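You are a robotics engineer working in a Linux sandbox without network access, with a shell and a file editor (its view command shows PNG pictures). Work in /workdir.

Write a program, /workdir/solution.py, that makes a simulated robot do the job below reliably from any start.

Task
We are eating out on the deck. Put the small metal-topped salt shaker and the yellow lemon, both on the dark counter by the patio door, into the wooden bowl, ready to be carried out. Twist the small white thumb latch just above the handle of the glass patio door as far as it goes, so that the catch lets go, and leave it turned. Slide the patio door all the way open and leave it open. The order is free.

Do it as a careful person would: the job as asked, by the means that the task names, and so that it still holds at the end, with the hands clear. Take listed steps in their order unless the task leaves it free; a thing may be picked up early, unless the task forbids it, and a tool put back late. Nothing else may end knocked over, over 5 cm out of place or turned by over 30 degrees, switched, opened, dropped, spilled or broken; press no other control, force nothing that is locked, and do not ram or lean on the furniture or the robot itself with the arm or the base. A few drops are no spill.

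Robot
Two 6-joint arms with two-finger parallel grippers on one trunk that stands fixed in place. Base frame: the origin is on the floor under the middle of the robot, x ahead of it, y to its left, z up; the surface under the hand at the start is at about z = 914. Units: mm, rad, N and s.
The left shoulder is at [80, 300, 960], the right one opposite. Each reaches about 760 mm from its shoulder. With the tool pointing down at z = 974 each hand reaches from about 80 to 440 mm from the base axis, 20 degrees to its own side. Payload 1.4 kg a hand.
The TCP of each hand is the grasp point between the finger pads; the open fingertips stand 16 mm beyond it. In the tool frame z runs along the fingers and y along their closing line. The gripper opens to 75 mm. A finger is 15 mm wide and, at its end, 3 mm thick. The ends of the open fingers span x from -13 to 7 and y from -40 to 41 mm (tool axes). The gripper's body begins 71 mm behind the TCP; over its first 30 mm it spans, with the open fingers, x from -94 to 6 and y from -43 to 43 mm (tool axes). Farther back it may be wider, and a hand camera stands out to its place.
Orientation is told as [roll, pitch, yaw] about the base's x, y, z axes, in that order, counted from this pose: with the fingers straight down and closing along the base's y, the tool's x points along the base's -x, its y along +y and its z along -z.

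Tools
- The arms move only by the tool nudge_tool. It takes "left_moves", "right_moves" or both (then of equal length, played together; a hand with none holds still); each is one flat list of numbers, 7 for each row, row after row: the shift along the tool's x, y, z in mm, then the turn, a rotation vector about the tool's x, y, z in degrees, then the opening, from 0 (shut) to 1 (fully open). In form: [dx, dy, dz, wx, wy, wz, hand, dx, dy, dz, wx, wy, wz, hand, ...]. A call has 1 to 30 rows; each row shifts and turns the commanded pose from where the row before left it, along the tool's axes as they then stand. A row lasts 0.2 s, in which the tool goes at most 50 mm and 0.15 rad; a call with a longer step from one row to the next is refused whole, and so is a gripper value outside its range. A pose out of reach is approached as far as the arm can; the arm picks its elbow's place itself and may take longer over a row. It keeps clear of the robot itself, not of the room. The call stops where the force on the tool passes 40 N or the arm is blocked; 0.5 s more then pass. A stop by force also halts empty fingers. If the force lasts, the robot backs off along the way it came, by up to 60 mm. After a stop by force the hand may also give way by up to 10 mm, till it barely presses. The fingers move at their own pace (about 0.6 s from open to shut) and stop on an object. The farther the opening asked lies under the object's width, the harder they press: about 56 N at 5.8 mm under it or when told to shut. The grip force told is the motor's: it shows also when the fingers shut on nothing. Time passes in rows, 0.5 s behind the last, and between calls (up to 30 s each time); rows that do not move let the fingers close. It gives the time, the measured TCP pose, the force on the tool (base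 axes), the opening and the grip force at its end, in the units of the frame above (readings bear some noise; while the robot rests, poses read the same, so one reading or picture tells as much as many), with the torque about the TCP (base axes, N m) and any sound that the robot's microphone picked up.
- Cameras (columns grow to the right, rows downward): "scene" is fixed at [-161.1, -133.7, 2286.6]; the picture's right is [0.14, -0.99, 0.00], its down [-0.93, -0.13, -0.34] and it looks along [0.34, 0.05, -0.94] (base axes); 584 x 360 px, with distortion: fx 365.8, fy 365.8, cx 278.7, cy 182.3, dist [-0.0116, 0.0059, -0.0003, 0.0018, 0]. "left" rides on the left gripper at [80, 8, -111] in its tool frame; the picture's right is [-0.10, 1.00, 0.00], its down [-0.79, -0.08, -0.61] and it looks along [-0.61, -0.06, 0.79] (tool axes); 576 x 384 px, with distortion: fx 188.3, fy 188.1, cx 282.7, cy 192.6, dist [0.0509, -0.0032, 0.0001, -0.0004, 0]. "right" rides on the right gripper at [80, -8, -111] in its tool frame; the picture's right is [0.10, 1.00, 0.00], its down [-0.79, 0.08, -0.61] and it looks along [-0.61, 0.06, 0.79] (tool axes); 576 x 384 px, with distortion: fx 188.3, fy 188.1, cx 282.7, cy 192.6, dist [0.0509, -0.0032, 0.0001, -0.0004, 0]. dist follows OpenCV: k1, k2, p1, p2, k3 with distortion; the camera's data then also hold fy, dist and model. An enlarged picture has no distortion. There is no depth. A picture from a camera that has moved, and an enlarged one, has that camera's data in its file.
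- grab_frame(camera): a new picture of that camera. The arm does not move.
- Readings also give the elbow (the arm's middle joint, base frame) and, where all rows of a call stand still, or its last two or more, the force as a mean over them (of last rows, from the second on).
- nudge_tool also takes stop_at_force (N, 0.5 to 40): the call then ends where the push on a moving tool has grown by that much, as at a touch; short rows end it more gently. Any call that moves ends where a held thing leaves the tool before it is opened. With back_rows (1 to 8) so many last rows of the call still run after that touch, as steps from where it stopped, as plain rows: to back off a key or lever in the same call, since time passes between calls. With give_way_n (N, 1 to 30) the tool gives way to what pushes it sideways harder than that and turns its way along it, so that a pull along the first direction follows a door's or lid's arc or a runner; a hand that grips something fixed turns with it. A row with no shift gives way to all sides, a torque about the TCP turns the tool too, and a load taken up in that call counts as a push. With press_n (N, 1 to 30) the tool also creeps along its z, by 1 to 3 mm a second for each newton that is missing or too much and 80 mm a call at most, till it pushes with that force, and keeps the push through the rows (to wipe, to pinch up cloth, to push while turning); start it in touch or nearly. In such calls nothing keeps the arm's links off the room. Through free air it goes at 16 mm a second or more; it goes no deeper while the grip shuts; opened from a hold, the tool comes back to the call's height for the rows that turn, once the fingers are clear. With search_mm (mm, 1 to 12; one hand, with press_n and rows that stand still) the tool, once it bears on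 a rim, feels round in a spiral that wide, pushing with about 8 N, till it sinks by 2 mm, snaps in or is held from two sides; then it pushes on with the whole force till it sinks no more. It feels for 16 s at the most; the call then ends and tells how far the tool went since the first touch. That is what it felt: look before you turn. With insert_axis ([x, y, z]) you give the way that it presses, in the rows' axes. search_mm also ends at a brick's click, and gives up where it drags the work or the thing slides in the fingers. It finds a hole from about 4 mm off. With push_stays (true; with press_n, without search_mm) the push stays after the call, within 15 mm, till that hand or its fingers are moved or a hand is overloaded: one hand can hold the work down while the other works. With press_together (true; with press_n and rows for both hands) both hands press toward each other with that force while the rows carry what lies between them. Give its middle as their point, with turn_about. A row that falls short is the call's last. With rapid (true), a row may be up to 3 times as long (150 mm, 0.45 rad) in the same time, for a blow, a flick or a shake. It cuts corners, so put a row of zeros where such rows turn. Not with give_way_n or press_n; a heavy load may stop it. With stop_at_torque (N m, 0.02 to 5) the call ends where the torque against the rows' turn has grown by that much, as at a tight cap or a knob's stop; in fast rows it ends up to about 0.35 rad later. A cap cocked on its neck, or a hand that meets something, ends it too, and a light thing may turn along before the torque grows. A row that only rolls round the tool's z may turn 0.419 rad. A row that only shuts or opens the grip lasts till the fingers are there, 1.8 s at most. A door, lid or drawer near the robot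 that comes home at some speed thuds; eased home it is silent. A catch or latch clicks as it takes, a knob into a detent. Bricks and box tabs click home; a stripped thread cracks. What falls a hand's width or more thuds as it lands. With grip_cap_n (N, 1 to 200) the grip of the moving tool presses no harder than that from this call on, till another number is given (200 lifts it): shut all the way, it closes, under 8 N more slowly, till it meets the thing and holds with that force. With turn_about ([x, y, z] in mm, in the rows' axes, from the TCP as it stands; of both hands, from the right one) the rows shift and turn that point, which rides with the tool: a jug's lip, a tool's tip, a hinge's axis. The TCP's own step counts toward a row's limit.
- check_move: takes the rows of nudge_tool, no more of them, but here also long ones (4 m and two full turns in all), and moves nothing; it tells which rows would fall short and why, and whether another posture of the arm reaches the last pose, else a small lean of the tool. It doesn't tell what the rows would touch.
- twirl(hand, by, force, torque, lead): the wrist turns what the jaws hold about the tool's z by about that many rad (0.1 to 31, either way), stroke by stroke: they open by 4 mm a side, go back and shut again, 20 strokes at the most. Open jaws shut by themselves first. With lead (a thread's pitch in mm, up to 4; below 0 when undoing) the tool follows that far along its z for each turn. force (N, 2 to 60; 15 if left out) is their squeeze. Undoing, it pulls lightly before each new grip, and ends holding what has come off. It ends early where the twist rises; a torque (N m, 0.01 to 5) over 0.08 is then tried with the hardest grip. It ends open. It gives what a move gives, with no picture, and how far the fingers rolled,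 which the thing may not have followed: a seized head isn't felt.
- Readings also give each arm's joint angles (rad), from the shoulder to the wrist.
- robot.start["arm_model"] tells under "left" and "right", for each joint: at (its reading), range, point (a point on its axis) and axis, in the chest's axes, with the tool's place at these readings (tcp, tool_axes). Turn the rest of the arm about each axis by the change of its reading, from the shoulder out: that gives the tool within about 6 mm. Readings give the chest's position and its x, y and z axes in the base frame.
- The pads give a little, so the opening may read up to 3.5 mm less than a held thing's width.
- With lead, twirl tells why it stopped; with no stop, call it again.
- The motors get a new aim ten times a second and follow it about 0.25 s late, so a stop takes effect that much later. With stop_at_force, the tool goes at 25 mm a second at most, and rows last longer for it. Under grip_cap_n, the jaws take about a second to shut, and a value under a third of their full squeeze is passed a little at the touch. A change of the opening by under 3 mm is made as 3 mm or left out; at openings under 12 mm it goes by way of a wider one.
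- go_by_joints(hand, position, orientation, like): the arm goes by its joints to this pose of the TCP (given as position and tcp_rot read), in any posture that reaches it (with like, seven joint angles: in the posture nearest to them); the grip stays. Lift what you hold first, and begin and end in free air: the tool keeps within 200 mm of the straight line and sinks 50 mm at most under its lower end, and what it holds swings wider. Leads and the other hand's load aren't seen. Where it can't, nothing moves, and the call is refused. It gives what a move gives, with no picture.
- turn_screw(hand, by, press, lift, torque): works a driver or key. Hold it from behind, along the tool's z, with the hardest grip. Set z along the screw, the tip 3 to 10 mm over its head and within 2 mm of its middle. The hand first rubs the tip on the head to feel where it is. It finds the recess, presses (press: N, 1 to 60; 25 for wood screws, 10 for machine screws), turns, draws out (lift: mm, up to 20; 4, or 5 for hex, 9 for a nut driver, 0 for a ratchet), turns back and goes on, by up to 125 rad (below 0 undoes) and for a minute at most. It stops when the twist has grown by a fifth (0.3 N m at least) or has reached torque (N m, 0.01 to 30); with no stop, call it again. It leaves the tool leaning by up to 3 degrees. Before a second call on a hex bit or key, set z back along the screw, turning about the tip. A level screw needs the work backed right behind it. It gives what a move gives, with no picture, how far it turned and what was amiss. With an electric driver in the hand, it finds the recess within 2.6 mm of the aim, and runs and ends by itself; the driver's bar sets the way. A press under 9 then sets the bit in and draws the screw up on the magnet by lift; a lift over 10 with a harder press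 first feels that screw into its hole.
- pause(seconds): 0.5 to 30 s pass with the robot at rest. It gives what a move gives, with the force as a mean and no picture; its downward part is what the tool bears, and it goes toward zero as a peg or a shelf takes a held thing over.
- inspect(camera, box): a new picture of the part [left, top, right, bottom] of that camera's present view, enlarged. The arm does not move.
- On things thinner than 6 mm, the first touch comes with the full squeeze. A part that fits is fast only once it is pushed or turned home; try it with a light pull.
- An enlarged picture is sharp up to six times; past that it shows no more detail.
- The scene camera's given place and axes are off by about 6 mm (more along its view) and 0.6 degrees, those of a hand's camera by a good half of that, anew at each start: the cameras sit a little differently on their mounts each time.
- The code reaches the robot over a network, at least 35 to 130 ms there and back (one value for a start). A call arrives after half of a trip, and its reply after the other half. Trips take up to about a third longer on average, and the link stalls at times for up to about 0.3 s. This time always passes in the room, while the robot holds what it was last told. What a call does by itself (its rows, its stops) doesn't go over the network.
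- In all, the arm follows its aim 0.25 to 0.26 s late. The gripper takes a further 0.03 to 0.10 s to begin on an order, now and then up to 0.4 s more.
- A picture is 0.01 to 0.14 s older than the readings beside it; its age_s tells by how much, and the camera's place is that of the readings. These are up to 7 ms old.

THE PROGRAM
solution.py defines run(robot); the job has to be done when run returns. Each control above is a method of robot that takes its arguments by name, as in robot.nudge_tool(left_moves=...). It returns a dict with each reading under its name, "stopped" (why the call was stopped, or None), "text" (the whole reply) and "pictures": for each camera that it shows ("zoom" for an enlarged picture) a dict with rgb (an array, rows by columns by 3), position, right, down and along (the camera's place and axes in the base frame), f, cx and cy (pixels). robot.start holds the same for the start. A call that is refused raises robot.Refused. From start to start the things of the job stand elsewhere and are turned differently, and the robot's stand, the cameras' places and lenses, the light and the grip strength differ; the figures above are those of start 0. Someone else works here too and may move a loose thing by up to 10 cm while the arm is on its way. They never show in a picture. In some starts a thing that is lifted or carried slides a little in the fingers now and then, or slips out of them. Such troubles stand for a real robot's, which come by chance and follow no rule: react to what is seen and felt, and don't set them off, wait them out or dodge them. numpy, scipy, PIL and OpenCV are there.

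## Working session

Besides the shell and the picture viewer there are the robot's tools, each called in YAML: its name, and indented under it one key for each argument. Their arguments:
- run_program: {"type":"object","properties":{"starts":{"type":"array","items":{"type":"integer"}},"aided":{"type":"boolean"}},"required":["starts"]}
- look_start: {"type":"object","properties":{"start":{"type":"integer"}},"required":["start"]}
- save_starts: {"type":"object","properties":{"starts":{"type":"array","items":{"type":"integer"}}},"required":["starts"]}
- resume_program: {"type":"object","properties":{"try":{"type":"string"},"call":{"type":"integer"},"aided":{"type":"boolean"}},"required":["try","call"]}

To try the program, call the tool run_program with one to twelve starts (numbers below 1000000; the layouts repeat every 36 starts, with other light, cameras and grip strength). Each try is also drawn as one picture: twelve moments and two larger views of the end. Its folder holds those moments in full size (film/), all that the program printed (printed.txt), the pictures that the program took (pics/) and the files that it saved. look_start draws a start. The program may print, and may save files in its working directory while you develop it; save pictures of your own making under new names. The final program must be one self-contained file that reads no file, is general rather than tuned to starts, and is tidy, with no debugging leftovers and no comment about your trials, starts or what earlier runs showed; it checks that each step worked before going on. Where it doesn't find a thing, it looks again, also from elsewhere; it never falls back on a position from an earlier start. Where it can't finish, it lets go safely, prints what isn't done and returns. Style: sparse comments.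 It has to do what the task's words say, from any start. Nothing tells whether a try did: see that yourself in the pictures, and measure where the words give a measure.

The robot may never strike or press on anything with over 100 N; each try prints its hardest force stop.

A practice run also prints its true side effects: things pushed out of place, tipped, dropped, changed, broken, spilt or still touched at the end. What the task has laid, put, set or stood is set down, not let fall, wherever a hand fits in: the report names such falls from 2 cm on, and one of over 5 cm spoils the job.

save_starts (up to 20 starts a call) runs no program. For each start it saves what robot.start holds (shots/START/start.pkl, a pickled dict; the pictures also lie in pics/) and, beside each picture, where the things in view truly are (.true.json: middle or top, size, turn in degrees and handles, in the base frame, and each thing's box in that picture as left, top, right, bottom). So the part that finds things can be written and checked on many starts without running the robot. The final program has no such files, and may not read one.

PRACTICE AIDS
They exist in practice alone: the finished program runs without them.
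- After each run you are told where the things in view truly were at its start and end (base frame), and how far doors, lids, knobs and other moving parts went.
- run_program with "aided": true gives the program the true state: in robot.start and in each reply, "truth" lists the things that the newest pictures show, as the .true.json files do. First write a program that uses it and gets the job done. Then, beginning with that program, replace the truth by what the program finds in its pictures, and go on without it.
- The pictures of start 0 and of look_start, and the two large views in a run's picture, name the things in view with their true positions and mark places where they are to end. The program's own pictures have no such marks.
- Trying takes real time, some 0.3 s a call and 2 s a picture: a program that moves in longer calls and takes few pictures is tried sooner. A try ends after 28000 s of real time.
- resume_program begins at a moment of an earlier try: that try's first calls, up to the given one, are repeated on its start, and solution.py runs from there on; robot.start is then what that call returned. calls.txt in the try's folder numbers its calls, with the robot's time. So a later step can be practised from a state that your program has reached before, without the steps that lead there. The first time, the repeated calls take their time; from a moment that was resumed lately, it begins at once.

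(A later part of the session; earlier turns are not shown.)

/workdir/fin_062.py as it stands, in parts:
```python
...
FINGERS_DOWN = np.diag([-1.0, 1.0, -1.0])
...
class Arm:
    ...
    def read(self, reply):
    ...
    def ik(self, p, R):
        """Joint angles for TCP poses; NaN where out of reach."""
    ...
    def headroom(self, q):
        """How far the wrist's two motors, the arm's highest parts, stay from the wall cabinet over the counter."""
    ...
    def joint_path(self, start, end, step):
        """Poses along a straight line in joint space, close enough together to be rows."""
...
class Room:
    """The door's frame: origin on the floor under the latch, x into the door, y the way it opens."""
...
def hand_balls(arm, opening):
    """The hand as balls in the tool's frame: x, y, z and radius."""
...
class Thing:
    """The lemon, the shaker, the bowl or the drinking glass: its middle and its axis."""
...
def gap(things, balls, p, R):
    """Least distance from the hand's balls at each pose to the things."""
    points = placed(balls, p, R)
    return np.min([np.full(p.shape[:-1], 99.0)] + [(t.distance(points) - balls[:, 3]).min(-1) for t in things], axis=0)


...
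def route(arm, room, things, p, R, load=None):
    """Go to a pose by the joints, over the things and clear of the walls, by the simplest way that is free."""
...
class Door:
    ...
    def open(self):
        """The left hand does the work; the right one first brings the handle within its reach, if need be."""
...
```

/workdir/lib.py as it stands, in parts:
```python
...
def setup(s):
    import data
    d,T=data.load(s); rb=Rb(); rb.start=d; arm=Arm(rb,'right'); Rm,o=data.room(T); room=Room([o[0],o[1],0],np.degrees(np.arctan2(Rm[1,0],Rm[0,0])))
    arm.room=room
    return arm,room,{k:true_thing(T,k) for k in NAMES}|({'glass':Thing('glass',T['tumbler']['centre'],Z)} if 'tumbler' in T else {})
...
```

```bash
cd /workdir; cat src/b_plan.py
```

```text
COUNTER = 914.0
BOWL_FLOOR, BOWL_RIM = 8.0, 111.0
BOWL_WALL = np.array([[0, 7], [36, 7], [53, 16], [66, 35], [85, 108.0]])
BALLS = {'lemon': [(-26, 16), (-11, 26), (0, 29), (11, 26), (26, 16)], 'shaker': [(-26, 21), (0, 21), (26, 18)]}


def hand_balls(arm, opening):
    """The hand as balls in the tool's frame: x, y, z and radius."""
    balls = []
    for z, heel in [(15, -6), (0, -19), (-15, -29), (-30, -44), (-43, -59), (-55, -92), (-67, -92)]:
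        inner, outer = opening / 2 + 1, opening / 2 + 2 + (16 - z) * 0.27
        for side in (-1, 1):
            balls += [[5, side * outer, z, 1], [heel / 2, side * outer, z, 1], [heel, side * inner, z, 1]]
    balls += [[x, y, z, 10] for x in (-84, -44, -4) for y in (-33, 0, 33) for z in (-81, -95)]
    balls += [[-44, 0, -120, 34], [-44, 0, -166, 46], [5, 0, -120, 14], [30, 0, -120, 12], [55, 0, -120, 12]]
    return np.array(balls + [[80, -8 * arm.sign, -118, 22]], float)


class Thing:
    """The lemon, the shaker, the bowl or the drinking glass: its middle and its axis."""

    def __init__(self, kind, middle, axis):
        self.kind, self.middle, self.axis = kind, np.array(middle, float), np.array(axis, float)

    @classmethod
    def resting(cls, kind, place, level, axis):
        thing = cls(kind, place, axis)
        thing.middle[2] = level + thing.height()
        return thing

    def upright(self):
        return self.axis[2] > 0.7

    def height(self):
        """How high its middle lies over what it rests on."""
        return {'lemon': 28.5, 'shaker': 44.0 if self.upright() else 20.0, 'bowl': BOWL_RIM / 2, 'glass': 46.0}[self.kind]

    def hold(self):
        return self.middle + 11 * Z * (self.kind == 'shaker' and self.upright())

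    def balls(self):
        return np.array([[*(self.middle + at * self.axis), radius] for at, radius in BALLS[self.kind]])

    def distance(self, points):
        offset = points - self.middle
        if self.kind == 'bowl':
            spot = np.stack([norm(offset[..., :2]), offset[..., 2] + BOWL_RIM / 2], -1)[..., None, :] - BOWL_WALL[:-1]
            edges = np.diff(BOWL_WALL, axis=0)
            share = np.clip((spot * edges).sum(-1) / (edges**2).sum(-1), 0, 1)
            return norm(spot - share[..., None] * edges).min(-1) - 4
        if self.kind == 'glass':
            return np.maximum(norm(offset[..., :2]) - 48, offset[..., 2] - 48)
        balls = self.balls()
        return (norm(points[..., None, :] - balls[:, :3]) - balls[:, 3]).min(-1)


def placed(balls, p, R):
    return p[..., None, :] + np.swapaxes(R @ balls[:, :3].T, -1, -2)


def gap(things, balls, p, R):
    """Least distance from the hand's balls at each pose to the things."""
    points = placed(balls, p, R)
    return np.min([np.full(p.shape[:-1], 99.0)] + [(t.distance(points) - balls[:, 3]).min(-1) for t in things], axis=0)


def room_gap(room, level, balls, p, R):
    """Least distance to the counter and its back wall."""
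    x, _, z = np.moveaxis(room.local(placed(balls, p, R)), -1, 0)
    return (np.minimum(z - level, -55 - x) - balls[:, 3]).min(-1)


def short(have, want):
    return np.maximum(1 - have / want, 0)**2


def strain(arm, p, R):
    """A cost for postures near the joints' ends or at full stretch; infinite out of reach."""
    q = arm.ik(p, R)
    cost = short(np.minimum(q - LOW, HIGH - q), 0.2).sum(-1) + 2 * short(q[..., 2] - 0.5, 0.4) + 0.1 * (q[..., 4:]**2).sum(-1)
    return np.where(arm.reaches(p, R) & (arm.headroom(q) > HEADROOM), cost, np.inf)


def within_reach(arm, p, R):
    """The poses, with the fingers tilted outward as far as it takes to reach them, and low enough for the cabinet."""
    pivot = np.cross(p - arm.base, Z)
    pivot /= norm(pivot)[..., None]
    for _ in range(30):
        q = arm.ik(p, R)
        reached, cramped = (q[..., 2] > 0.55) & (q[..., 3] < HIGH[3] - 0.07), arm.headroom(q) < HEADROOM
        if np.all(reached & ~cramped):
            break
        p, R = p - 5 * Z * cramped[..., None], turn(0.04 * pivot * ~reached[..., None]) @ R
    return p, R


def drawn_back(arm, p, R, distance):
    """The poses from which the hand comes in to these, half from behind and half from above."""
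    way = Z - R[..., 2]
    return within_reach(arm, p + distance * way / norm(way)[..., None], R)


def tools(arm, point, tilts, rolls):
    heading = np.degrees(np.arctan2(point[1] - arm.base[1], point[0] - arm.base[0]))
    return tool(*[angles.ravel() for angles in np.meshgrid(heading + np.arange(-96, 97, 8.0), tilts, rolls)])


def best(cost, keep, *arrays):
    order = np.argsort(cost)[:keep]
    order = order[np.isfinite(cost[order])]
    if not len(order):
        raise Failed('it is out of reach')
    return [array[order] for array in (cost, *arrays)]


def likeness(R, failed):
    return sum(2.0 * ((R * other).sum((1, 2)) > 2.8) for other in failed)


def plan_grasp(arm, room, thing, others, unlike=(), like=None):
    """The best pose to grip a thing across its axis, and its cost."""
    R = tools(arm, thing.middle, np.arange(8, 73, 4.0), np.arange(-180, 180, 6.0))
    skew, slope = np.degrees(np.arcsin(np.clip(abs(R[:, :, 1] @ np.array([thing.axis, Z]).T), 0, 1))).T
    lean = np.degrees(np.arctan2(R[:, 2, 0], -R[:, 2, 2]))
    cost = (skew / (14 if thing.kind == 'lemon' else 5))**2 + (slope / 25)**2 + ((lean + 30) / 25)**2
    if like is None:
        cost += likeness(R, unlike)
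    else:
        cost += 8 * (3 - (R * like).sum((1, 2)))
    cost, R = best(np.where(skew < 42, cost, np.inf), 40000, R)
    R, cost, back = np.tile(R, (2, 1, 1)), np.r_[cost, cost + 0.7], np.repeat([0, 7], len(cost))
    p = thing.hold() + 4 * R[:, :, 0] - back[:, None] * R[:, :, 2]
    cost, p, R = best(cost + strain(arm, p, R), 1200, p, R)
    balls = hand_balls(arm, FULL_OPENING)
    way = [(p, R), drawn_back(arm, p, R, 35), drawn_back(arm, p, R, 70)]
    cost += 12 * short(room_gap(room, thing.middle[2] - thing.height(), balls, p, R), 9) + 0.3 * strain(arm, *way[-1])
    cost += 20 * short(np.min([gap(others, balls, *pose) for pose in way], axis=0), 24)
    sight = np.linspace(placed(balls[-1:], *way[1])[:, 0], thing.middle, 9, axis=1)[:, :-1]
    cost += sum(np.minimum(2 * short(other.distance(sight).min(-1), 15), 3) for other in others)
    cost, p, R = best(cost, 1, p, R)
    return p[0], R[0], cost[0]


def plan_release(arm, load, standing, bowl, inside, around, unlike=()):
    """The way down into the bowl for a load that is given in the tool's frame: the TCP's places and the tool's axes."""
    floor, hand = bowl.middle + (BOWL_FLOOR - BOWL_RIM / 2) * Z, hand_balls(arm, arm.opening + 10)
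    R = tools(arm, bowl.middle, np.arange(0, 49, 4.0), np.arange(-90, 91, 6.0))
    R = R if standing else R[::7]
    slope = np.degrees(np.arcsin(np.clip(R[:, 2] @ load.axis, -1, 1)))
    cost = ((90 - slope) / 4)**2 if standing else (slope / 22)**2
    cost += likeness(R, unlike) + strain(arm, floor + 45 * Z, R)
    cost, R = best(cost, 150 if standing else 1500, R)
    lying = [thing.axis for thing in inside if not thing.upright()]
    beside = np.cross(np.broadcast_to(lying[0], (len(R), 3)), Z) if lying else R[:, :, 1] * [1, 1, 0]
    beside /= norm(beside)[:, None]
    ways = []
    for side in (beside, -beside):
        if standing:
            # Down along the wall, so that the shaker's foot rolls the lemon aside instead of landing on it.
            clear = np.clip(side @ (inside[0].middle - floor) + 55 if inside else 0 * cost, 12, 44)
            steps = [np.minimum(out, clear)[:, None] * side + up * Z for out, up in ((44, 94), (38, 70), (30, 54), (24, 44))]
            ways.append((steps, (clear / 20)**2))
            continue
        for out, lift in [(30, 12), (38, 24), (30, 36), (30, 46), (20, 46)] if inside else [(0, 0), (9, 0), (16, 0), (9, 8)]:
            steps = [out * side + (Thing(load.kind, floor, X).height() + lift + up) * Z for up in (50, 26, 10, 0)]
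            squeeze = short(gap([bowl, *inside], load.balls(), floor + steps[-1] - R @ load.middle, R) + 12, 8)
            ways.append((steps, (lift / (16 if inside else 6))**2 + 8 * squeeze - 0.15 * min(out, 20)))
    places = np.concatenate([floor + np.stack(steps, 1) - (R @ load.middle)[:, None] for steps, _ in ways])
    cost, R = np.concatenate([cost + extra for _, extra in ways]), np.tile(R, (len(ways), 1, 1))
    free = gap([bowl, *inside, *around], hand, places[:, -1], R)
    cost, places, R, free = best(cost + 20 * short(free, 12) + strain(arm, places[:, -1], R), 1000, places, R, free)
    passed = [places[:, 0] + 22 * Z, *places.swapaxes(0, 1)]
    passing = np.min([gap([bowl], hand, *within_reach(arm, place, R)) for place in passed], axis=0)
    _, places, R = best(cost + 20 * (short(np.minimum(free, passing), 12) - short(free, 12)), 1, places, R)
    return places[0], R[0]


def plan_parking(arm, room, load, grasp, others):
    """A pose to stand the load down on the counter, well away from the other things."""
    p, R = grasp
    middle = p + R @ load.middle
    spots = room.at([[x, y, middle[2]] for x in range(-560, -120, 20) for y in range(-640, -425, 20)])
    (x0, y0, _), (x, y, _) = middle - arm.base, (spots - arm.base).T
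    R = turn((np.arctan2(y, x) - np.arctan2(y0, x0))[:, None] * Z) @ R
    p = spots - R @ load.middle
    cost = strain(arm, p, R) + norm(spots - middle) / 150 + 20 * short(gap(others, hand_balls(arm, FULL_OPENING), p, R), 30)
    cost += sum(30 * short(thing.distance(spots), 190 if thing.kind == 'lemon' else 70) for thing in others)
    _, p, R = best(cost, 1, p, R)
    return p[0], R[0]


def route(arm, room, things, p, R, load=None):
    """Go to a pose by the joints, over the things and clear of the walls, by the simplest way that is free."""
    def free(p, R):
        return np.minimum(gap(things, balls, p, R), room_gap(room, COUNTER, balls, p, R))

    def poses(way, count):
        stops = np.array([start, *way, goal])
        qs = np.concatenate([np.linspace(a, b, count + 1)[1:] for a, b in zip(stops, stops[1:])])[:-1]
        return map(np.array, zip(*map(arm.fk, qs)))

    def room_left(way):
        if not np.isfinite(way).all():
            return -np.inf
        ps, Rs = poses(way, 12 // (1 + len(way) // 3))
        wanted = np.minimum(free(*arm.aim) + 0.15 * norm(ps - arm.aim[0]), free(p, R) + 0.15 * norm(ps - p))
        return min((free(ps, Rs) - np.minimum(wanted, 35)).min(), 2 * (arm.headroom(arm.ik(ps, Rs)).min() - HEADROOM), -5)

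    balls = np.vstack([hand_balls(arm, arm.opening), *([load.balls()] if load else [])])
    start, goal = arm.ik(*arm.aim), arm.ik(p, R)
    if not np.isfinite(goal).all():
        raise Failed('a pose is out of reach')
    drawn_in = [arm.folded(np.degrees(q[0])) for q in (start, goal)]
    ways = [[], [start + UP], [goal + UP], [np.r_[goal[0], start[1:]]], [np.r_[start[0], goal[1:]]], [start + UP, goal + UP],
            [start + 2 * UP, goal + 2 * UP], drawn_in, [start + UP, *drawn_in, goal + UP]]
    ways += [arm.ik(*within_reach(arm, *poses(way, 4))) for way in ways[:6]]
    return arm.through([*max(ways, key=room_left), goal])
```

```bash
cd /workdir; cat src/a_arm.py; cat t44.py; cat pm.py; cat mk.sh
```

```text
"""Put the salt shaker and the lemon into the bowl, undo the latch and slide the patio door open."""
import contextlib
import itertools
import re
import warnings

import cv2
import numpy as np
from scipy.ndimage import map_coordinates
from scipy.spatial.transform import Rotation

X, Y, Z = np.eye(3)
FINGERS_DOWN = np.diag([-1.0, 1.0, -1.0])
FULL_OPENING, FINGERTIP = 75.0, 16.0

# Arm geometry (mm, rad); joints: turn, shoulder, elbow, wrist pitch, wrist yaw, roll.
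HIP, UPPER, FORE, BEND, LINK, MOTOR, HAND, CRANK = 20.0, 264.0, 252.24, 0.24018, 74.0, 72.0, 166.3, 44.0
LOW = np.array([-2.58, -1.535, 0.035, -1.535, -1.535, -2.059])
HIGH = np.array([2.58, 2.059, 3.054, 1.535, 1.535, 2.059])
STIFFNESS = np.array([80.0, 80.0, 80.0, 10.0, 10.0, 10.0])
MOST_LEAD = np.array([0.04, 0.05, 0.05, 0.1, 0.1, 0.1])
UP = np.array([0, -0.22, 0, 0, 0, 0])
CABINET_CORNER, CEILING, HEADROOM = (-380, -480), 1370, 25


class Failed(Exception):
    """A step could not be done."""


def turn(vector):
    return Rotation.from_rotvec(vector).as_matrix()


def turn_between(start, end):
    return Rotation.from_matrix(start.T @ end).as_rotvec()


def norm(vector):
    return np.linalg.norm(vector, axis=-1)


def tool(heading, tilt, roll=0.0):
    """Tool axes for fingers tilted up from straight down towards a heading (degrees)."""
    angles = np.stack(np.broadcast_arrays(heading, np.negative(tilt), np.negative(roll)), -1)
    return Rotation.from_euler('ZYZ', angles, degrees=True).as_matrix() @ FINGERS_DOWN


class Arm:
    """One arm: its readings, its kinematics and the pose it was last told to hold."""

    def __init__(self, robot, side):
        self.robot, self.side = robot, side
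        self.sign = 1 if side == 'right' else -1
        self.base = np.array([60.0, -300.0 * self.sign, 960.0])
        self.read(robot.start)
        self.aim = self.p, self.R
        self.grip, self.room, self.ceiling = FULL_OPENING, None, CEILING

    def read(self, reply):
        def get(name):
            return np.array(reply[f'{self.side}_{name}'], float)

        self.p = get('position')
        self.R = Rotation.from_euler('xyz', get('tcp_rot')).as_matrix() @ FINGERS_DOWN
        q, s = get('joint angles'), self.sign
        self.q = np.array([s * q[0], q[1], q[3], q[4], s * (np.pi / 2 - q[5]), s * q[6]])
        self.force, self.torque = get('ft_force'), get('torque')
        self.opening = float(get('opening'))
        self.stopped, self.text = reply.get('stopped'), reply.get('text', '')

    def ik(self, p, R):
        """Joint angles for TCP poses; NaN where out of reach."""
        x, z = R[..., 0], R[..., 2]
        wrist = p - HAND * z - CRANK * x - self.base
        heading = np.arctan2(wrist[..., 1], wrist[..., 0])
        c, s = np.cos(heading), np.sin(heading)
        yaw = np.arcsin(np.clip(c * z[..., 1] - s * z[..., 0], -1, 1))
        pitch = np.arctan2(-z[..., 2], c * z[..., 0] + s * z[..., 1])
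        out = norm(wrist[..., :2]) - HIP - LINK * np.cos(pitch)
        up = wrist[..., 2] + LINK * np.sin(pitch)
        span = np.hypot(out, up)
        with np.errstate(invalid='ignore'):
            shoulder = np.arctan2(out, up) - np.arccos((UPPER**2 + span**2 - FORE**2) / (2 * UPPER * span))
            elbow = np.pi + BEND - np.arccos((UPPER**2 + FORE**2 - span**2) / (2 * UPPER * FORE))
        under = np.stack([-np.sin(pitch) * c, -np.sin(pitch) * s, -np.cos(pitch)], -1)
        roll = np.arctan2(-(R[..., 1] * under).sum(-1), (x * under).sum(-1))
        return np.stack([heading, shoulder, elbow, pitch - shoulder - elbow + np.pi / 2, yaw, roll], -1)

    def fk(self, q):
        heading, shoulder, elbow, bend, yaw, roll = q
        pitch, fore = shoulder + elbow + bend - np.pi / 2, shoulder + elbow - np.pi / 2 - BEND
        out = HIP + UPPER * np.sin(shoulder) + FORE * np.cos(fore) + LINK * np.cos(pitch)
        up = UPPER * np.cos(shoulder) - FORE * np.sin(fore) - LINK * np.sin(pitch)
        R = Rotation.from_euler('ZYZ', [heading, pitch, yaw]).as_matrix() @ turn(np.pi / 2 * Y) @ turn(roll * Z)
        return self.base + [out * np.cos(heading), out * np.sin(heading), up] + R @ [CRANK, 0, HAND], R

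    def headroom(self, q):
        """How far the wrist's two motors, the arm's highest parts, stay from the wall cabinet over the counter."""
        def along(angle):
            return np.stack([np.sin(angle) * np.cos(q[..., 0]), np.sin(angle) * np.sin(q[..., 0]), np.cos(angle)], -1)

        shoulder, elbow, wrist = np.moveaxis(np.cumsum(q[..., 1:4], -1), -1, 0)
        first = self.base + HIP * along(0 * shoulder + np.pi / 2) + UPPER * along(shoulder) + FORE * along(elbow - BEND)
        motors = self.room.local([first, first + LINK * along(wrist) + MOTOR * along(wrist - np.pi / 2)])
        return norm(np.maximum(([*CABINET_CORNER, self.ceiling] - motors) * [1, -1, 1], 0)).min(0) - 45

    def reaches(self, p, R, margin=0.04):
        q = self.ik(p, R)
        return np.all((q > LOW + margin) & (q < HIGH - margin), axis=-1) & (q[..., 2] > 0.55)

    def play(self, poses=(), grip=None, hold=0, **options):
        """Lead the aim through the poses, a row each, then keep it still for some rows."""
        if grip is not None:
            self.grip = float(np.clip(grip, 0, FULL_OPENING))
        poses = list(poses)
        poses += [poses[-1] if poses else self.aim] * hold
        for first in range(0, len(poses), 30):
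            rows, way = [], [self.aim, *poses[first:first + 30]]
            for (p0, R0), (p, R) in zip(way, way[1:]):
                rows += [*(R0.T @ (p - p0)), *np.degrees(turn_between(R0, R)), self.grip / FULL_OPENING]
            try:
                self.read(self.robot.nudge_tool(**{f'{self.side}_moves': np.round(rows, 6).tolist()}, **options))
            except self.robot.Refused as refusal:
                raise Failed(f'a move was refused ({refusal})') from refusal
            self.aim = (self.p, self.R) if self.stopped or 'press_n' in options else way[-1]
            if self.stopped:
                return False
        return True

    def line(self, p, R=None, step=25.0, **options):
        p0, R0 = self.aim
        twist = turn_between(R0, R0 if R is None else R)
        rows = int(np.ceil(max(norm(p - p0) / step, norm(twist) / 0.1, 1)))
        return self.play([(p0 + (p - p0) * k / rows, R0 @ turn(twist * k / rows)) for k in range(1, rows + 1)], **options)

    def joint_path(self, start, end, step):
        """Poses along a straight line in joint space, close enough together to be rows."""
        if not np.isfinite(end - start).all():
            raise Failed('a pose is out of reach')
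        for rows in itertools.count(1):
            poses = [self.fk(q) for q in np.linspace(start, end, rows + 1)]
            if all(norm(p - p0) < step and norm(turn_between(R0, R)) < max(0.13, step / 330)
                   for (p0, R0), (p, R) in zip(poses, poses[1:])):
                return poses[1:]

    def through(self, postures, step=40.0, **options):
        postures = [self.ik(*self.aim), *[np.clip(q, LOW + 0.01, HIGH - 0.01) for q in postures]]
        return self.play([pose for a, b in zip(postures, postures[1:]) for pose in self.joint_path(a, b, step)], **options)

    def settle(self, p, R, tries=3, step=15.0):
        """Go to a nearby pose, aiming off by as much as friction and load keep the joints back."""
        goal, lead = self.ik(p, R), 0.5 * (self.ik(*self.aim) - self.q)
        for _ in range(tries):
            lead = np.clip(lead, -MOST_LEAD, MOST_LEAD)
            if not self.through([goal + lead], step):
                return False
            log('  settle', self.R.T @ (self.p - p), (1000 * lead).round(), (1000 * (goal - self.q)).round())
            if norm(self.R.T @ (self.p - p) / [4, 2.2, 4]) < 1:
                break
            lead += 0.7 * (goal - self.q)
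        return True

    def view(self):
        return View(keep(self.robot.grab_frame(camera=self.side), self.side))

    def sync(self):
        """Make the robot's commanded pose exactly the aim; for free air only."""
        p, R = self.aim
        q, s = self.ik(p, R), self.sign
        with warnings.catch_warnings():
            warnings.simplefilter('ignore')
            angles = Rotation.from_matrix(R @ FINGERS_DOWN).as_euler('xyz')
        like = [s * q[0], q[1], 0, q[2], q[3], np.pi / 2 - s * q[4], s * q[5]]
        with contextlib.suppress(self.robot.Refused):
            self.read(self.robot.go_by_joints(hand=self.side, position=p.tolist(), orientation=angles.tolist(),
                                              like=[float(v) for v in like]))

    def give(self, q, at):
        """How far each soft joint's aim must lead it, per newton that the hand exerts at a point."""
        p, R = self.fk(q)
        moved = [self.fk(q + step) for step in np.eye(6) * 1e-4]
        levers = np.array([p1 + R1 @ R.T @ (at - p) - at for p1, R1 in moved]) / 1e-4
        return levers / 1000 / STIFFNESS[:, None]

    def folded(self, heading):
        """A drawn-in posture, in which the arm can swing round above the counter and clear of the walls."""
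        a = np.radians(heading)
        return self.ik(self.base + [290 * np.cos(a), 290 * np.sin(a), 180], tool(heading, 45))


class Room:
    """The door's frame: origin on the floor under the latch, x into the door, y the way it opens."""

    def __init__(self, origin, heading):
        self.origin, self.heading = np.array(origin, float), heading
        self.axes = turn(np.radians(heading) * Z)
        self.into, self.along = self.axes[:, 0], self.axes[:, 1]

    def at(self, points):
        return self.origin + np.asarray(points, float) @ self.axes.T

    def local(self, points):
        return (np.asarray(points, float) - self.origin) @ self.axes
from lib import *
from t6 import sheet
arm,room,things=setup(52); it=[]
b=Thing('bowl',[234,-670,970],Z)
for n,within,firm in (('008',220,(.05,.1)),('032',220,(.05,.1)),('049',70,(.05,.1)),('064',220,(.05,.1)),('067',220,(.05,.1)),('071',70,(.3,99))):
    v,im=picview('064_5056',n+'_right'); new,sc=spot(v,room,b,within,firm=firm)
    _,px,_=outline(v,new); shown=np.isfinite(sample(v.rgb[...,0],px)).mean()
    print(n,v.position,new.middle,round(sc,2),new.middle-b.middle,'shown',shown.round(2))
    draw(im,v,new,(255,0,0))
    if n>'06':
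        best_=max((fit_thing(v,tint(v.rgb,'bowl'),Thing('bowl',m,Z),(.3,.1)) for m in grid(np.arange(150,280,25.),np.arange(-680,-540,25.),[975.])),key=lambda f:f[1]); print('    best',best_[0].middle,best_[1]); draw(im,v,best_[0],(0,255,0))
    b=new; it.append((n,im))
sheet('v/a.png',it,3,480,320)
import sys,glob,cv2,numpy as np
from t6 import sheet
it=[]
for a in sys.argv[1:]:
    r,idx=a.split(':'); fs=sorted(glob.glob(f'runs/{r[:3]}_start{r[4:]}/pics/*.png'))
    for i in eval(f'[*{idx}]' if idx.startswith('range') else f'[{idx}]'): it.append((r+' '+fs[i].split('/')[-1],cv2.imread(fs[i])[...,::-1].copy()))
sheet('v/a.png',it,3,480,320)
cd /workdir/src; cat a_arm.py b_plan.py c_see.py c2_things.py c3_counter.py c4_hardware.py d_door.py dbg.py $1.py > ../solution.py; python3 -m pyflakes ../solution.py 2>/dev/null; python3 -c "import ast;ast.parse(open('../solution.py').read())"
```

```bash
cd /workdir; ls runs | tail -30; ls runs/064_start5056; sed -n 1,100p runs/064_start5056/calls.txt | cut -c1-260; cat runs/064_start5056/printed.txt
```

```text
061_start3036
061_start3041
061_start3045
062_start5004
062_start5005
062_start5006
062_start5007
062_start5008
062_start5009
062_start5012
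062_start5013
062_start5014
062_start5021
062_start5025
062_start5032
063_start5013
063_start5021
063_start5025
064_start5051
064_start5052
064_start5053
064_start5054
064_start5056
064_start5058
064_start5059
064_start5062
064_start5064
064_start5065
064_start5066
064_start5067
calls.txt
film
film.png
pics
printed.txt
solution.py
1 3.8 s nudge_tool
2 5.8 s nudge_tool
3 8.8 s nudge_tool
4 8.8 s inspect
5 12.6 s nudge_tool
6 12.7 s grab_frame
7 16.0 s nudge_tool
8 16.0 s grab_frame
9 20.7 s nudge_tool
10 20.8 s grab_frame
11 26.1 s nudge_tool
12 26.1 s grab_frame
13 27.3 s nudge_tool
14 28.7 s nudge_tool
15 29.6 s nudge_tool
16 29.7 s grab_frame
17 30.5 s nudge_tool
18 31.3 s nudge_tool
19 32.1 s nudge_tool
20 33.3 s nudge_tool
21 34.0 s nudge_tool
22 36.8 s nudge_tool
23 38.6 s nudge_tool
24 42.2 s nudge_tool
25 42.3 s grab_frame
26 44.2 s nudge_tool
27 45.4 s nudge_tool
28 46.2 s nudge_tool
29 46.3 s grab_frame
30 48.1 s nudge_tool
31 49.3 s nudge_tool
32 50.4 s nudge_tool
33 51.4 s nudge_tool
34 52.1 s nudge_tool
35 53.7 s nudge_tool
36 55.5 s nudge_tool
37 56.5 s nudge_tool
38 59.1 s nudge_tool
39 59.2 s grab_frame
40 63.9 s nudge_tool
41 63.9 s grab_frame
42 65.8 s nudge_tool
43 66.0 s grab_frame
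44 67.0 s nudge_tool
45 68.2 s nudge_tool
46 68.3 s grab_frame
47 69.5 s nudge_tool
48 70.5 s nudge_tool
49 74.2 s nudge_tool
50 76.0 s nudge_tool
51 79.0 s nudge_tool
52 79.1 s grab_frame
53 80.2 s nudge_tool
54 80.2 s grab_frame
55 81.3 s nudge_tool
56 82.5 s nudge_tool
57 83.5 s nudge_tool
58 83.6 s grab_frame
59 85.0 s nudge_tool
60 86.6 s nudge_tool
61 87.9 s nudge_tool
62 88.9 s nudge_tool
63 92.3 s nudge_tool
64 92.4 s grab_frame
65 93.2 s go_by_joints
66 94.4 s nudge_tool
67 95.2 s go_by_joints
68 100.8 s nudge_tool
69 100.9 s inspect
70 105.1 s nudge_tool
71 105.1 s inspect
72 110.1 s nudge_tool
73 110.2 s inspect
74 113.6 s nudge_tool
75 113.7 s grab_frame
76 115.7 s nudge_tool
77 115.8 s grab_frame
78 117.6 s nudge_tool
79 117.7 s grab_frame
80 119.5 s nudge_tool
81 119.6 s grab_frame
82 121.1 s nudge_tool
83 121.1 s grab_frame
84 122.0 s go_by_joints
85 123.1 s nudge_tool
86 123.9 s go_by_joints
87 127.1 s nudge_tool
88 127.2 s inspect
89 131.3 s nudge_tool
90 131.4 s inspect
91 136.4 s nudge_tool
92 136.5 s inspect
93 140.0 s nudge_tool
94 140.1 s grab_frame
95 142.1 s nudge_tool
96 142.2 s grab_frame
97 144.3 s nudge_tool
98 144.3 s grab_frame
99 146.2 s nudge_tool
100 146.2 s grab_frame
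Trying again: the bowl is not where it was.
Trying again: the bowl is nowhere to be seen.
Trying again: the bowl is nowhere to be seen.
Trying again: the bowl is nowhere to be seen.
Trying again: the bowl is nowhere to be seen.
Trying again: the bowl is nowhere to be seen.
Trying again: the bowl is nowhere to be seen.
Trying again: the bowl is nowhere to be seen.
Trying again: the bowl is nowhere to be seen.
Trying again: the bowl is nowhere to be seen.
Trying again: the bowl is nowhere to be seen.
The lemon and the shaker are not both in the bowl: every attempt went wrong.
```

```bash
cd /workdir; cat > solution.py <<'E'
def run(robot):
    s = robot.start
    print({k: v for k, v in s.items() if k.startswith('right') or k == 'stopped'})
    robot.inspect(camera='scene', box=[300, 100, 584, 360])
    robot.grab_frame(camera='right')
E
```

```text
(no output)
```

resume_program:
  try: "064_start5056"
  call: 50

```text
start 5056: the program ran to its end; ended at 76 s after 2 calls; force stops 0; side effects: salt shaker is still touched; patio door was not taken as far as it goes; picture: runs/065_start5056/film.png
truly, at the start (base frame, mm): salt shaker middle [463.0, -642.0, 958.0], turned 138.0 degrees; wooden bowl middle [234.0, -670.0, 970.0], turned -124.0 degrees; lemon middle [456.0, -728.0, 942.0], turned 8.0 degrees; patio door middle [698.0, 297.0, 993.0], slid to 0.0 (shut 0.0, open 740.0); top counter drawer middle [253.0, -827.0, 802.0], slid to 0.0 (shut 0.0, open 400.0)
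truly, at the end (base frame, mm): salt shaker middle [465.0, -641.0, 1068.0], turned 138.0 degrees; wooden bowl middle [234.0, -670.0, 970.0], turned -123.0 degrees; patio door latch middle [671.0, -102.0, 1132.0], turned to -0.0 degrees (shut 0.0, open 50.0); patio door middle [698.0, 297.0, 993.0], slid to 0.0 (shut 0.0, open 740.0); fan wall switch middle [633.0, -796.0, 1092.0], turned to 6.0 degrees (shut -6.0, open 6.0); counter light switch middle [633.0, -843.0, 1092.0], turned to 6.0 degrees (shut -6.0, open 6.0); tumbler middle [350.0, -910.0, 960.0], turned -90.0 degrees
truly, parts that move: patio door slides from 0 (shut) to 740 (open) mm: 0 at the start, 0 to 0 on the way, 0 at the end; top counter drawer slides from 0 (shut) to 400 (open) mm: 0 at the start, 0 to 0 on the way, 0 at the end; fan wall switch turns from -6 (shut) to 6 (open) degrees: 6 at the start, 6 to 6 on the way, 6 at the end; middle counter drawer slides from 0 (shut) to 400 (open) mm: 0 at the start, 0 to 0 on the way, 0 at the end; patio door latch turns from 0 (shut) to 50 (open) degrees: -0 at the start, -0 to -0 on the way, -0 at the end; counter light switch turns from -6 (shut) to 6 (open) degrees: 6 at the start, 6 to 6 on the way, 6 at the end
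{'stopped': None, 'right_position': [460.3, -657.3, 1093.5], 'right_tcp_rot': [0.0, -0.84, -0.728], 'right_ft_force': [8.3, -6.8, 4.3], 'right_torque': [0.1, 0.05, 0.01], 'right_opening': 37.1, 'right_finger_force': 19.1, 'right_joint angles': [-0.73, 0.539, 0.0, 0.864, 0.899, 1.571, 0.0], 'right_elbow': [176.1, -404.0, 1187.1], "right joints allow a turn about the tool's z of": [2.094, -2.094]}
```

resume_program:
  try: "064_start5056"
  call: 51

```text
start 5056: the program ran to its end; ended at 79 s after 2 calls; force stops 0; side effects: wooden bowl tipped; wooden bowl was pushed out of place; salt shaker is still touched; patio door was not taken as far as it goes; picture: runs/066_start5056/film.png
truly, at the start (base frame, mm): salt shaker middle [463.0, -642.0, 958.0], turned 138.0 degrees; wooden bowl middle [234.0, -670.0, 970.0], turned -124.0 degrees; lemon middle [456.0, -728.0, 942.0], turned 8.0 degrees; patio door middle [698.0, 297.0, 993.0], slid to 0.0 (shut 0.0, open 740.0); top counter drawer middle [253.0, -827.0, 802.0], slid to 0.0 (shut 0.0, open 400.0)
truly, at the end (base frame, mm): salt shaker middle [206.0, -621.0, 1101.0], turned 111.0 degrees; wooden bowl middle [191.0, -587.0, 986.0], turned -150.0 degrees; lemon middle [183.0, -572.0, 945.0], turned -161.0 degrees; patio door latch middle [671.0, -102.0, 1132.0], turned to -0.0 degrees (shut 0.0, open 50.0); patio door middle [698.0, 297.0, 993.0], slid to 0.0 (shut 0.0, open 740.0); tumbler middle [350.0, -910.0, 960.0], turned -90.0 degrees
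truly, parts that move: patio door slides from 0 (shut) to 740 (open) mm: 0 at the start, 0 to 0 on the way, 0 at the end; top counter drawer slides from 0 (shut) to 400 (open) mm: 0 at the start, 0 to 0 on the way, 0 at the end; patio door latch turns from 0 (shut) to 50 (open) degrees: -0 at the start, -0 to -0 on the way, -0 at the end; fan wall switch turns from -6 (shut) to 6 (open) degrees: 6 at the start, 6 to 6 on the way, 6 at the end
{'stopped': None, 'right_position': [196.5, -640.8, 1117.9], 'right_tcp_rot': [-0.005, -0.571, -1.183], 'right_ft_force': [1.8, -5.6, 3.0], 'right_torque': [-0.1, 0.0, 0.05], 'right_opening': 36.9, 'right_finger_force': 18.6, 'right_joint angles': [-1.189, 0.127, 0.0, 1.178, 1.265, 1.573, -0.005], 'right_elbow': [80.1, -350.0, 1222.1], "right joints allow a turn about the tool's z of": [2.094, -2.094]}
```

```bash
cd /workdir; cat lib.py; ls runs/065_start5056/pics runs/064_start5056/pics | head -70; cat runs/064_start5056/pics/064_right.json
```

```text
import glob
exec(''.join(open(f'/workdir/src/{n}.py').read() for n in ['a_arm','b_plan','c_see','c2_things','c4_hardware']))
np.set_printoptions(suppress=True, precision=1, linewidth=200)
NAMES={'lemon':'lemon','shaker':'salt shaker','bowl':'wooden bowl'}
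def true_thing(T,k):
    t=T[NAMES[k]]; a=np.radians(t['yaw'])
    return Thing(k,t['centre'],[np.cos(a),np.sin(a),0] if k=='lemon' else Z)
def draw(im,view,th,col,k=1):
    try: _,u,n=outline(view,th)
    except Failed: return
    for p in u:
        if np.isfinite(p).all() and abs(p).max()<5000: cv2.circle(im,(int((p[0]+.5)*k),int((p[1]+.5)*k)),1,col,-1)

def log(*a): pass
class Rb: pass
def setup(s):
    import data
    d,T=data.load(s); rb=Rb(); rb.start=d; arm=Arm(rb,'right'); Rm,o=data.room(T); room=Room([o[0],o[1],0],np.degrees(np.arctan2(Rm[1,0],Rm[0,0])))
    arm.room=room
    return arm,room,{k:true_thing(T,k) for k in NAMES}|({'glass':Thing('glass',T['tumbler']['centre'],Z)} if 'tumbler' in T else {})
LAYOUTS=[0,1,2,3,4,5,8,9,10,11,12,13,14,17,18,19,21,22,24,25,26,27,28,29,30,31,33,35,52]
def picview(run,name):
    import json
    f=f'/workdir/runs/{run[:3]}_start{run[4:]}/pics/{name}'
    d=json.load(open(f+'.json')); d['rgb']=cv2.imread(f+'.png')[...,::-1].copy(); return View(d),d['rgb']
runs/064_start5056/pics:
000_left.json
000_left.png
000_right.json
000_right.png
000_scene.json
000_scene.png
005_zoom.json
005_zoom.png
008_right.json
008_right.png
010_right.json
010_right.png
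013_right.json
013_right.png
016_right.json
016_right.png
020_right.json
020_right.png
032_right.json
032_right.png
036_right.json
036_right.png
049_right.json
049_right.png
051_right.json
051_right.png
054_right.json
054_right.png
057_right.json
057_right.png
064_right.json
064_right.png
067_right.json
067_right.png
071_right.json
071_right.png
079_right.json
079_right.png
085_zoom.json
085_zoom.png
087_zoom.json
087_zoom.png
090_zoom.json
090_zoom.png
092_right.json
092_right.png
094_right.json
094_right.png
097_right.json
097_right.png
099_right.json
099_right.png
101_right.json
101_right.png
107_zoom.json
107_zoom.png
110_zoom.json
110_zoom.png
112_zoom.json
112_zoom.png
115_right.json
115_right.png
117_right.json
117_right.png
119_right.json
119_right.png
121_right.json
121_right.png
124_right.json
{"position": [141.4, -525.2, 1167.9], "right": [0.8917, 0.4493, -0.056], "down": [0.1986, -0.277, 0.9401], "along": [0.4067, -0.8494, -0.3363], "f": 188.3, "cx": 282.7, "cy": 192.6, "fy": 188.1, "dist": [0.0509, -0.0032, 0.0001, -0.0004, 0], "model": "radial", "age_s": 0.019}
```

```bash
cd /workdir; cp fin_062.py solution.py; cat > t45.py <<'E'
from lib import *
exec(open('src/c3_counter.py').read())
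arm,room,things=setup(52)
print(room.origin, room.heading)
room=Room([687,-102,0],room.heading); arm.room=room
R0=Rotation.from_euler('xyz',[0,-0.84,-0.728]).as_matrix()@FINGERS_DOWN
R1=Rotation.from_euler('xyz',[-0.005,-0.571,-1.183]).as_matrix()@FINGERS_DOWN
p0=np.array([460.3,-657.3,1093.5]); p1=np.array([196.5,-640.8,1119.])
arm.opening=37
print('headroom',arm.headroom(arm.ik(p0,R0)),arm.headroom(arm.ik(p1,R1)))
for dz in (0,10,20):
  for lift in (0,10):
    arm.aim=(p0+lift*Z,R0)
    load=Thing('shaker',R0.T@np.array([0,0,-14.]),R0.T@Z)
    bowl=Thing('bowl',[224,-690,970+dz],Z)
    got=[]
    arm.through=lambda ps,step=40,**o: got.append(ps) or True
    route(arm,room,[bowl],p1,R1,load)
    qs=[arm.ik(*arm.aim),*got[0]]
    poses=[pose for a,b in zip(qs,qs[1:]) for pose in arm.joint_path(a,b,40)]
    balls=np.vstack([hand_balls(arm,37),load.balls()])
    print(dz,lift,len(qs),len(poses))
    for p,R in poses: print('   ',p,(p+R@load.middle),gap([bowl],balls,p,R).round(), arm.headroom(arm.ik(p,R)).round())
E
python3 t45.py
```

```text
[670. -94.   0.] -0.0
headroom 34.122338785920874 72.53397246122834
0 0 13 17
    [ 454.24 -651.89 1101.69] [ 454.82 -652.4  1087.72] 99.0 29.0
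    [ 447.04 -645.46 1104.4 ] [ 448.19 -646.48 1090.49] 97.0 30.0
    [ 438.71 -638.02 1111.53] [ 440.43 -639.55 1097.72] 97.0 26.0
    [ 429.28 -629.6  1118.01] [ 431.56 -631.64 1104.35] 98.0 25.0
    [ 395.39 -635.99 1113.36] [ 397.22 -637.83 1099.6 ] 86.0 26.0
    [ 361.84 -639.4  1108.03] [ 363.25 -641.   1094.2 ] 54.0 29.0
    [ 328.93 -639.95 1114.78] [ 329.94 -641.27 1100.88] 37.0 23.0
    [ 296.51 -637.22 1121.02] [ 297.17 -638.22 1107.07] 34.0 28.0
    [ 277.64 -637.17 1148.39] [ 278.09 -637.93 1134.42] 62.0 22.0
    [ 257.08 -632.74 1173.87] [ 257.33 -633.25 1159.88] 88.0 32.0
    [ 235.41 -623.96 1196.97] [ 235.49 -624.21 1182.97] 99.0 50.0
    [ 207.05 -613.54 1194.19] [ 206.9  -613.37 1180.19] 99.0 73.0
    [ 180.43 -600.85 1190.92] [ 180.11 -600.24 1176.94] 99.0 96.0
    [ 184.99 -612.2  1173.86] [ 184.39 -610.87 1159.93] 87.0 86.0
    [ 189.2  -622.66 1156.15] [ 188.31 -620.63 1142.32] 69.0 78.0
    [ 193.04 -632.2  1137.84] [ 191.87 -629.47 1124.16] 52.0 73.0
    [ 196.5 -640.8 1119. ] [ 195.05 -637.37 1105.5 ] 36.0 73.0
0 10 13 17
    [ 453.83 -651.53 1101.68] [ 454.41 -652.04 1087.7 ] 99.0 29.0
    [ 446.22 -644.73 1104.34] [ 447.37 -645.75 1090.43] 97.0 30.0
    [ 437.48 -636.93 1111.4 ] [ 439.2  -638.46 1097.59] 97.0 27.0
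    [ 427.65 -628.15 1117.77] [ 429.93 -630.19 1104.11] 98.0 26.0
    [ 394.04 -634.64 1114.6 ] [ 395.87 -636.48 1100.84] 86.0 25.0
    [ 360.76 -638.18 1110.82] [ 362.16 -639.78 1096.98] 55.0 26.0
    [ 328.04 -638.83 1116.41] [ 329.05 -640.15 1102.51] 38.0 22.0
    [ 295.87 -636.31 1121.52] [ 296.53 -637.3  1107.57] 34.0 28.0
    [ 277.26 -636.58 1149.91] [ 277.7  -637.34 1135.94] 63.0 22.0
    [ 256.8  -632.27 1176.21] [ 257.06 -632.78 1162.23] 90.0 33.0
    [ 235.13 -623.43 1199.88] [ 235.2  -623.68 1185.89] 99.0 50.0
    [ 206.92 -613.26 1195.69] [ 206.77 -613.09 1181.69] 99.0 73.0
    [ 180.43 -600.85 1190.92] [ 180.11 -600.24 1176.94] 99.0 96.0
    [ 184.99 -612.2  1173.86] [ 184.39 -610.87 1159.93] 87.0 86.0
    [ 189.2  -622.66 1156.15] [ 188.31 -620.63 1142.32] 69.0 78.0
    [ 193.04 -632.2  1137.84] [ 191.87 -629.47 1124.16] 52.0 73.0
    [ 196.5 -640.8 1119. ] [ 195.05 -637.37 1105.5 ] 36.0 73.0
10 0 13 17
    [ 454.24 -651.89 1101.69] [ 454.82 -652.4  1087.72] 94.0 29.0
    [ 447.04 -645.46 1104.4 ] [ 448.19 -646.48 1090.49] 90.0 30.0
    [ 438.71 -638.02 1111.53] [ 440.43 -639.55 1097.72] 91.0 26.0
    [ 429.28 -629.6  1118.01] [ 431.56 -631.64 1104.35] 91.0 25.0
    [ 395.39 -635.99 1113.36] [ 397.22 -637.83 1099.6 ] 81.0 26.0
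    [ 361.84 -639.4  1108.03] [ 363.25 -641.   1094.2 ] 49.0 29.0
    [ 328.93 -639.95 1114.78] [ 329.94 -641.27 1100.88] 28.0 23.0
    [ 296.51 -637.22 1121.02] [ 297.17 -638.22 1107.07] 24.0 28.0
    [ 277.64 -637.17 1148.39] [ 278.09 -637.93 1134.42] 52.0 22.0
    [ 257.08 -632.74 1173.87] [ 257.33 -633.25 1159.88] 78.0 32.0
    [ 235.41 -623.96 1196.97] [ 235.49 -624.21 1182.97] 99.0 50.0
    [ 207.05 -613.54 1194.19] [ 206.9  -613.37 1180.19] 97.0 73.0
    [ 180.43 -600.85 1190.92] [ 180.11 -600.24 1176.94] 95.0 96.0
    [ 184.99 -612.2  1173.86] [ 184.39 -610.87 1159.93] 77.0 86.0
    [ 189.2  -622.66 1156.15] [ 188.31 -620.63 1142.32] 59.0 78.0
    [ 193.04 -632.2  1137.84] [ 191.87 -629.47 1124.16] 42.0 73.0
    [ 196.5 -640.8 1119. ] [ 195.05 -637.37 1105.5 ] 26.0 73.0
10 10 13 17
    [ 453.83 -651.53 1101.68] [ 454.41 -652.04 1087.7 ] 94.0 29.0
    [ 446.22 -644.73 1104.34] [ 447.37 -645.75 1090.43] 90.0 30.0
    [ 437.48 -636.93 1111.4 ] [ 439.2  -638.46 1097.59] 91.0 27.0
    [ 427.65 -628.15 1117.77] [ 429.93 -630.19 1104.11] 91.0 26.0
    [ 394.04 -634.64 1114.6 ] [ 395.87 -636.48 1100.84] 81.0 25.0
    [ 360.76 -638.18 1110.82] [ 362.16 -639.78 1096.98] 49.0 26.0
    [ 328.04 -638.83 1116.41] [ 329.05 -640.15 1102.51] 30.0 22.0
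    [ 295.87 -636.31 1121.52] [ 296.53 -637.3  1107.57] 24.0 28.0
    [ 277.26 -636.58 1149.91] [ 277.7  -637.34 1135.94] 53.0 22.0
    [ 256.8  -632.27 1176.21] [ 257.06 -632.78 1162.23] 81.0 33.0
    [ 235.13 -623.43 1199.88] [ 235.2  -623.68 1185.89] 99.0 50.0
    [ 206.92 -613.26 1195.69] [ 206.77 -613.09 1181.69] 98.0 73.0
    [ 180.43 -600.85 1190.92] [ 180.11 -600.24 1176.94] 95.0 96.0
    [ 184.99 -612.2  1173.86] [ 184.39 -610.87 1159.93] 77.0 86.0
    [ 189.2  -622.66 1156.15] [ 188.31 -620.63 1142.32] 59.0 78.0
    [ 193.04 -632.2  1137.84] [ 191.87 -629.47 1124.16] 42.0 73.0
    [ 196.5 -640.8 1119. ] [ 195.05 -637.37 1105.5 ] 26.0 73.0
20 0 13 17
    [ 454.24 -651.89 1101.69] [ 454.82 -652.4  1087.72] 87.0 29.0
    [ 447.04 -645.46 1104.4 ] [ 448.19 -646.48 1090.49] 84.0 30.0
    [ 438.71 -638.02 1111.53] [ 440.43 -639.55 1097.72] 84.0 26.0
    [ 429.28 -629.6  1118.01] [ 431.56 -631.64 1104.35] 85.0 25.0
    [ 395.39 -635.99 1113.36] [ 397.22 -637.83 1099.6 ] 74.0 26.0
    [ 361.84 -639.4  1108.03] [ 363.25 -641.   1094.2 ] 44.0 29.0
    [ 328.93 -639.95 1114.78] [ 329.94 -641.27 1100.88] 21.0 23.0
    [ 296.51 -637.22 1121.02] [ 297.17 -638.22 1107.07] 14.0 28.0
    [ 277.64 -637.17 1148.39] [ 278.09 -637.93 1134.42] 42.0 22.0
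    [ 257.08 -632.74 1173.87] [ 257.33 -633.25 1159.88] 69.0 32.0
    [ 235.41 -623.96 1196.97] [ 235.49 -624.21 1182.97] 91.0 50.0
    [ 207.05 -613.54 1194.19] [ 206.9  -613.37 1180.19] 87.0 73.0
    [ 180.43 -600.85 1190.92] [ 180.11 -600.24 1176.94] 85.0 96.0
    [ 184.99 -612.2  1173.86] [ 184.39 -610.87 1159.93] 67.0 86.0
    [ 189.2  -622.66 1156.15] [ 188.31 -620.63 1142.32] 49.0 78.0
    [ 193.04 -632.2  1137.84] [ 191.87 -629.47 1124.16] 32.0 73.0
    [ 196.5 -640.8 1119. ] [ 195.05 -637.37 1105.5 ] 17.0 73.0
20 10 13 17
    [ 453.83 -651.53 1101.68] [ 454.41 -652.04 1087.7 ] 87.0 29.0
    [ 446.22 -644.73 1104.34] [ 447.37 -645.75 1090.43] 84.0 30.0
    [ 437.48 -636.93 1111.4 ] [ 439.2  -638.46 1097.59] 85.0 27.0
    [ 427.65 -628.15 1117.77] [ 429.93 -630.19 1104.11] 85.0 26.0
    [ 394.04 -634.64 1114.6 ] [ 395.87 -636.48 1100.84] 76.0 25.0
    [ 360.76 -638.18 1110.82] [ 362.16 -639.78 1096.98] 45.0 26.0
    [ 328.04 -638.83 1116.41] [ 329.05 -640.15 1102.51] 22.0 22.0
    [ 295.87 -636.31 1121.52] [ 296.53 -637.3  1107.57] 14.0 28.0
    [ 277.26 -636.58 1149.91] [ 277.7  -637.34 1135.94] 43.0 22.0
    [ 256.8  -632.27 1176.21] [ 257.06 -632.78 1162.23] 71.0 33.0
    [ 235.13 -623.43 1199.88] [ 235.2  -623.68 1185.89] 94.0 50.0
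    [ 206.92 -613.26 1195.69] [ 206.77 -613.09 1181.69] 88.0 73.0
    [ 180.43 -600.85 1190.92] [ 180.11 -600.24 1176.94] 85.0 96.0
    [ 184.99 -612.2  1173.86] [ 184.39 -610.87 1159.93] 67.0 86.0
    [ 189.2  -622.66 1156.15] [ 188.31 -620.63 1142.32] 49.0 78.0
    [ 193.04 -632.2  1137.84] [ 191.87 -629.47 1124.16] 32.0 73.0
    [ 196.5 -640.8 1119. ] [ 195.05 -637.37 1105.5 ] 17.0 73.0
```

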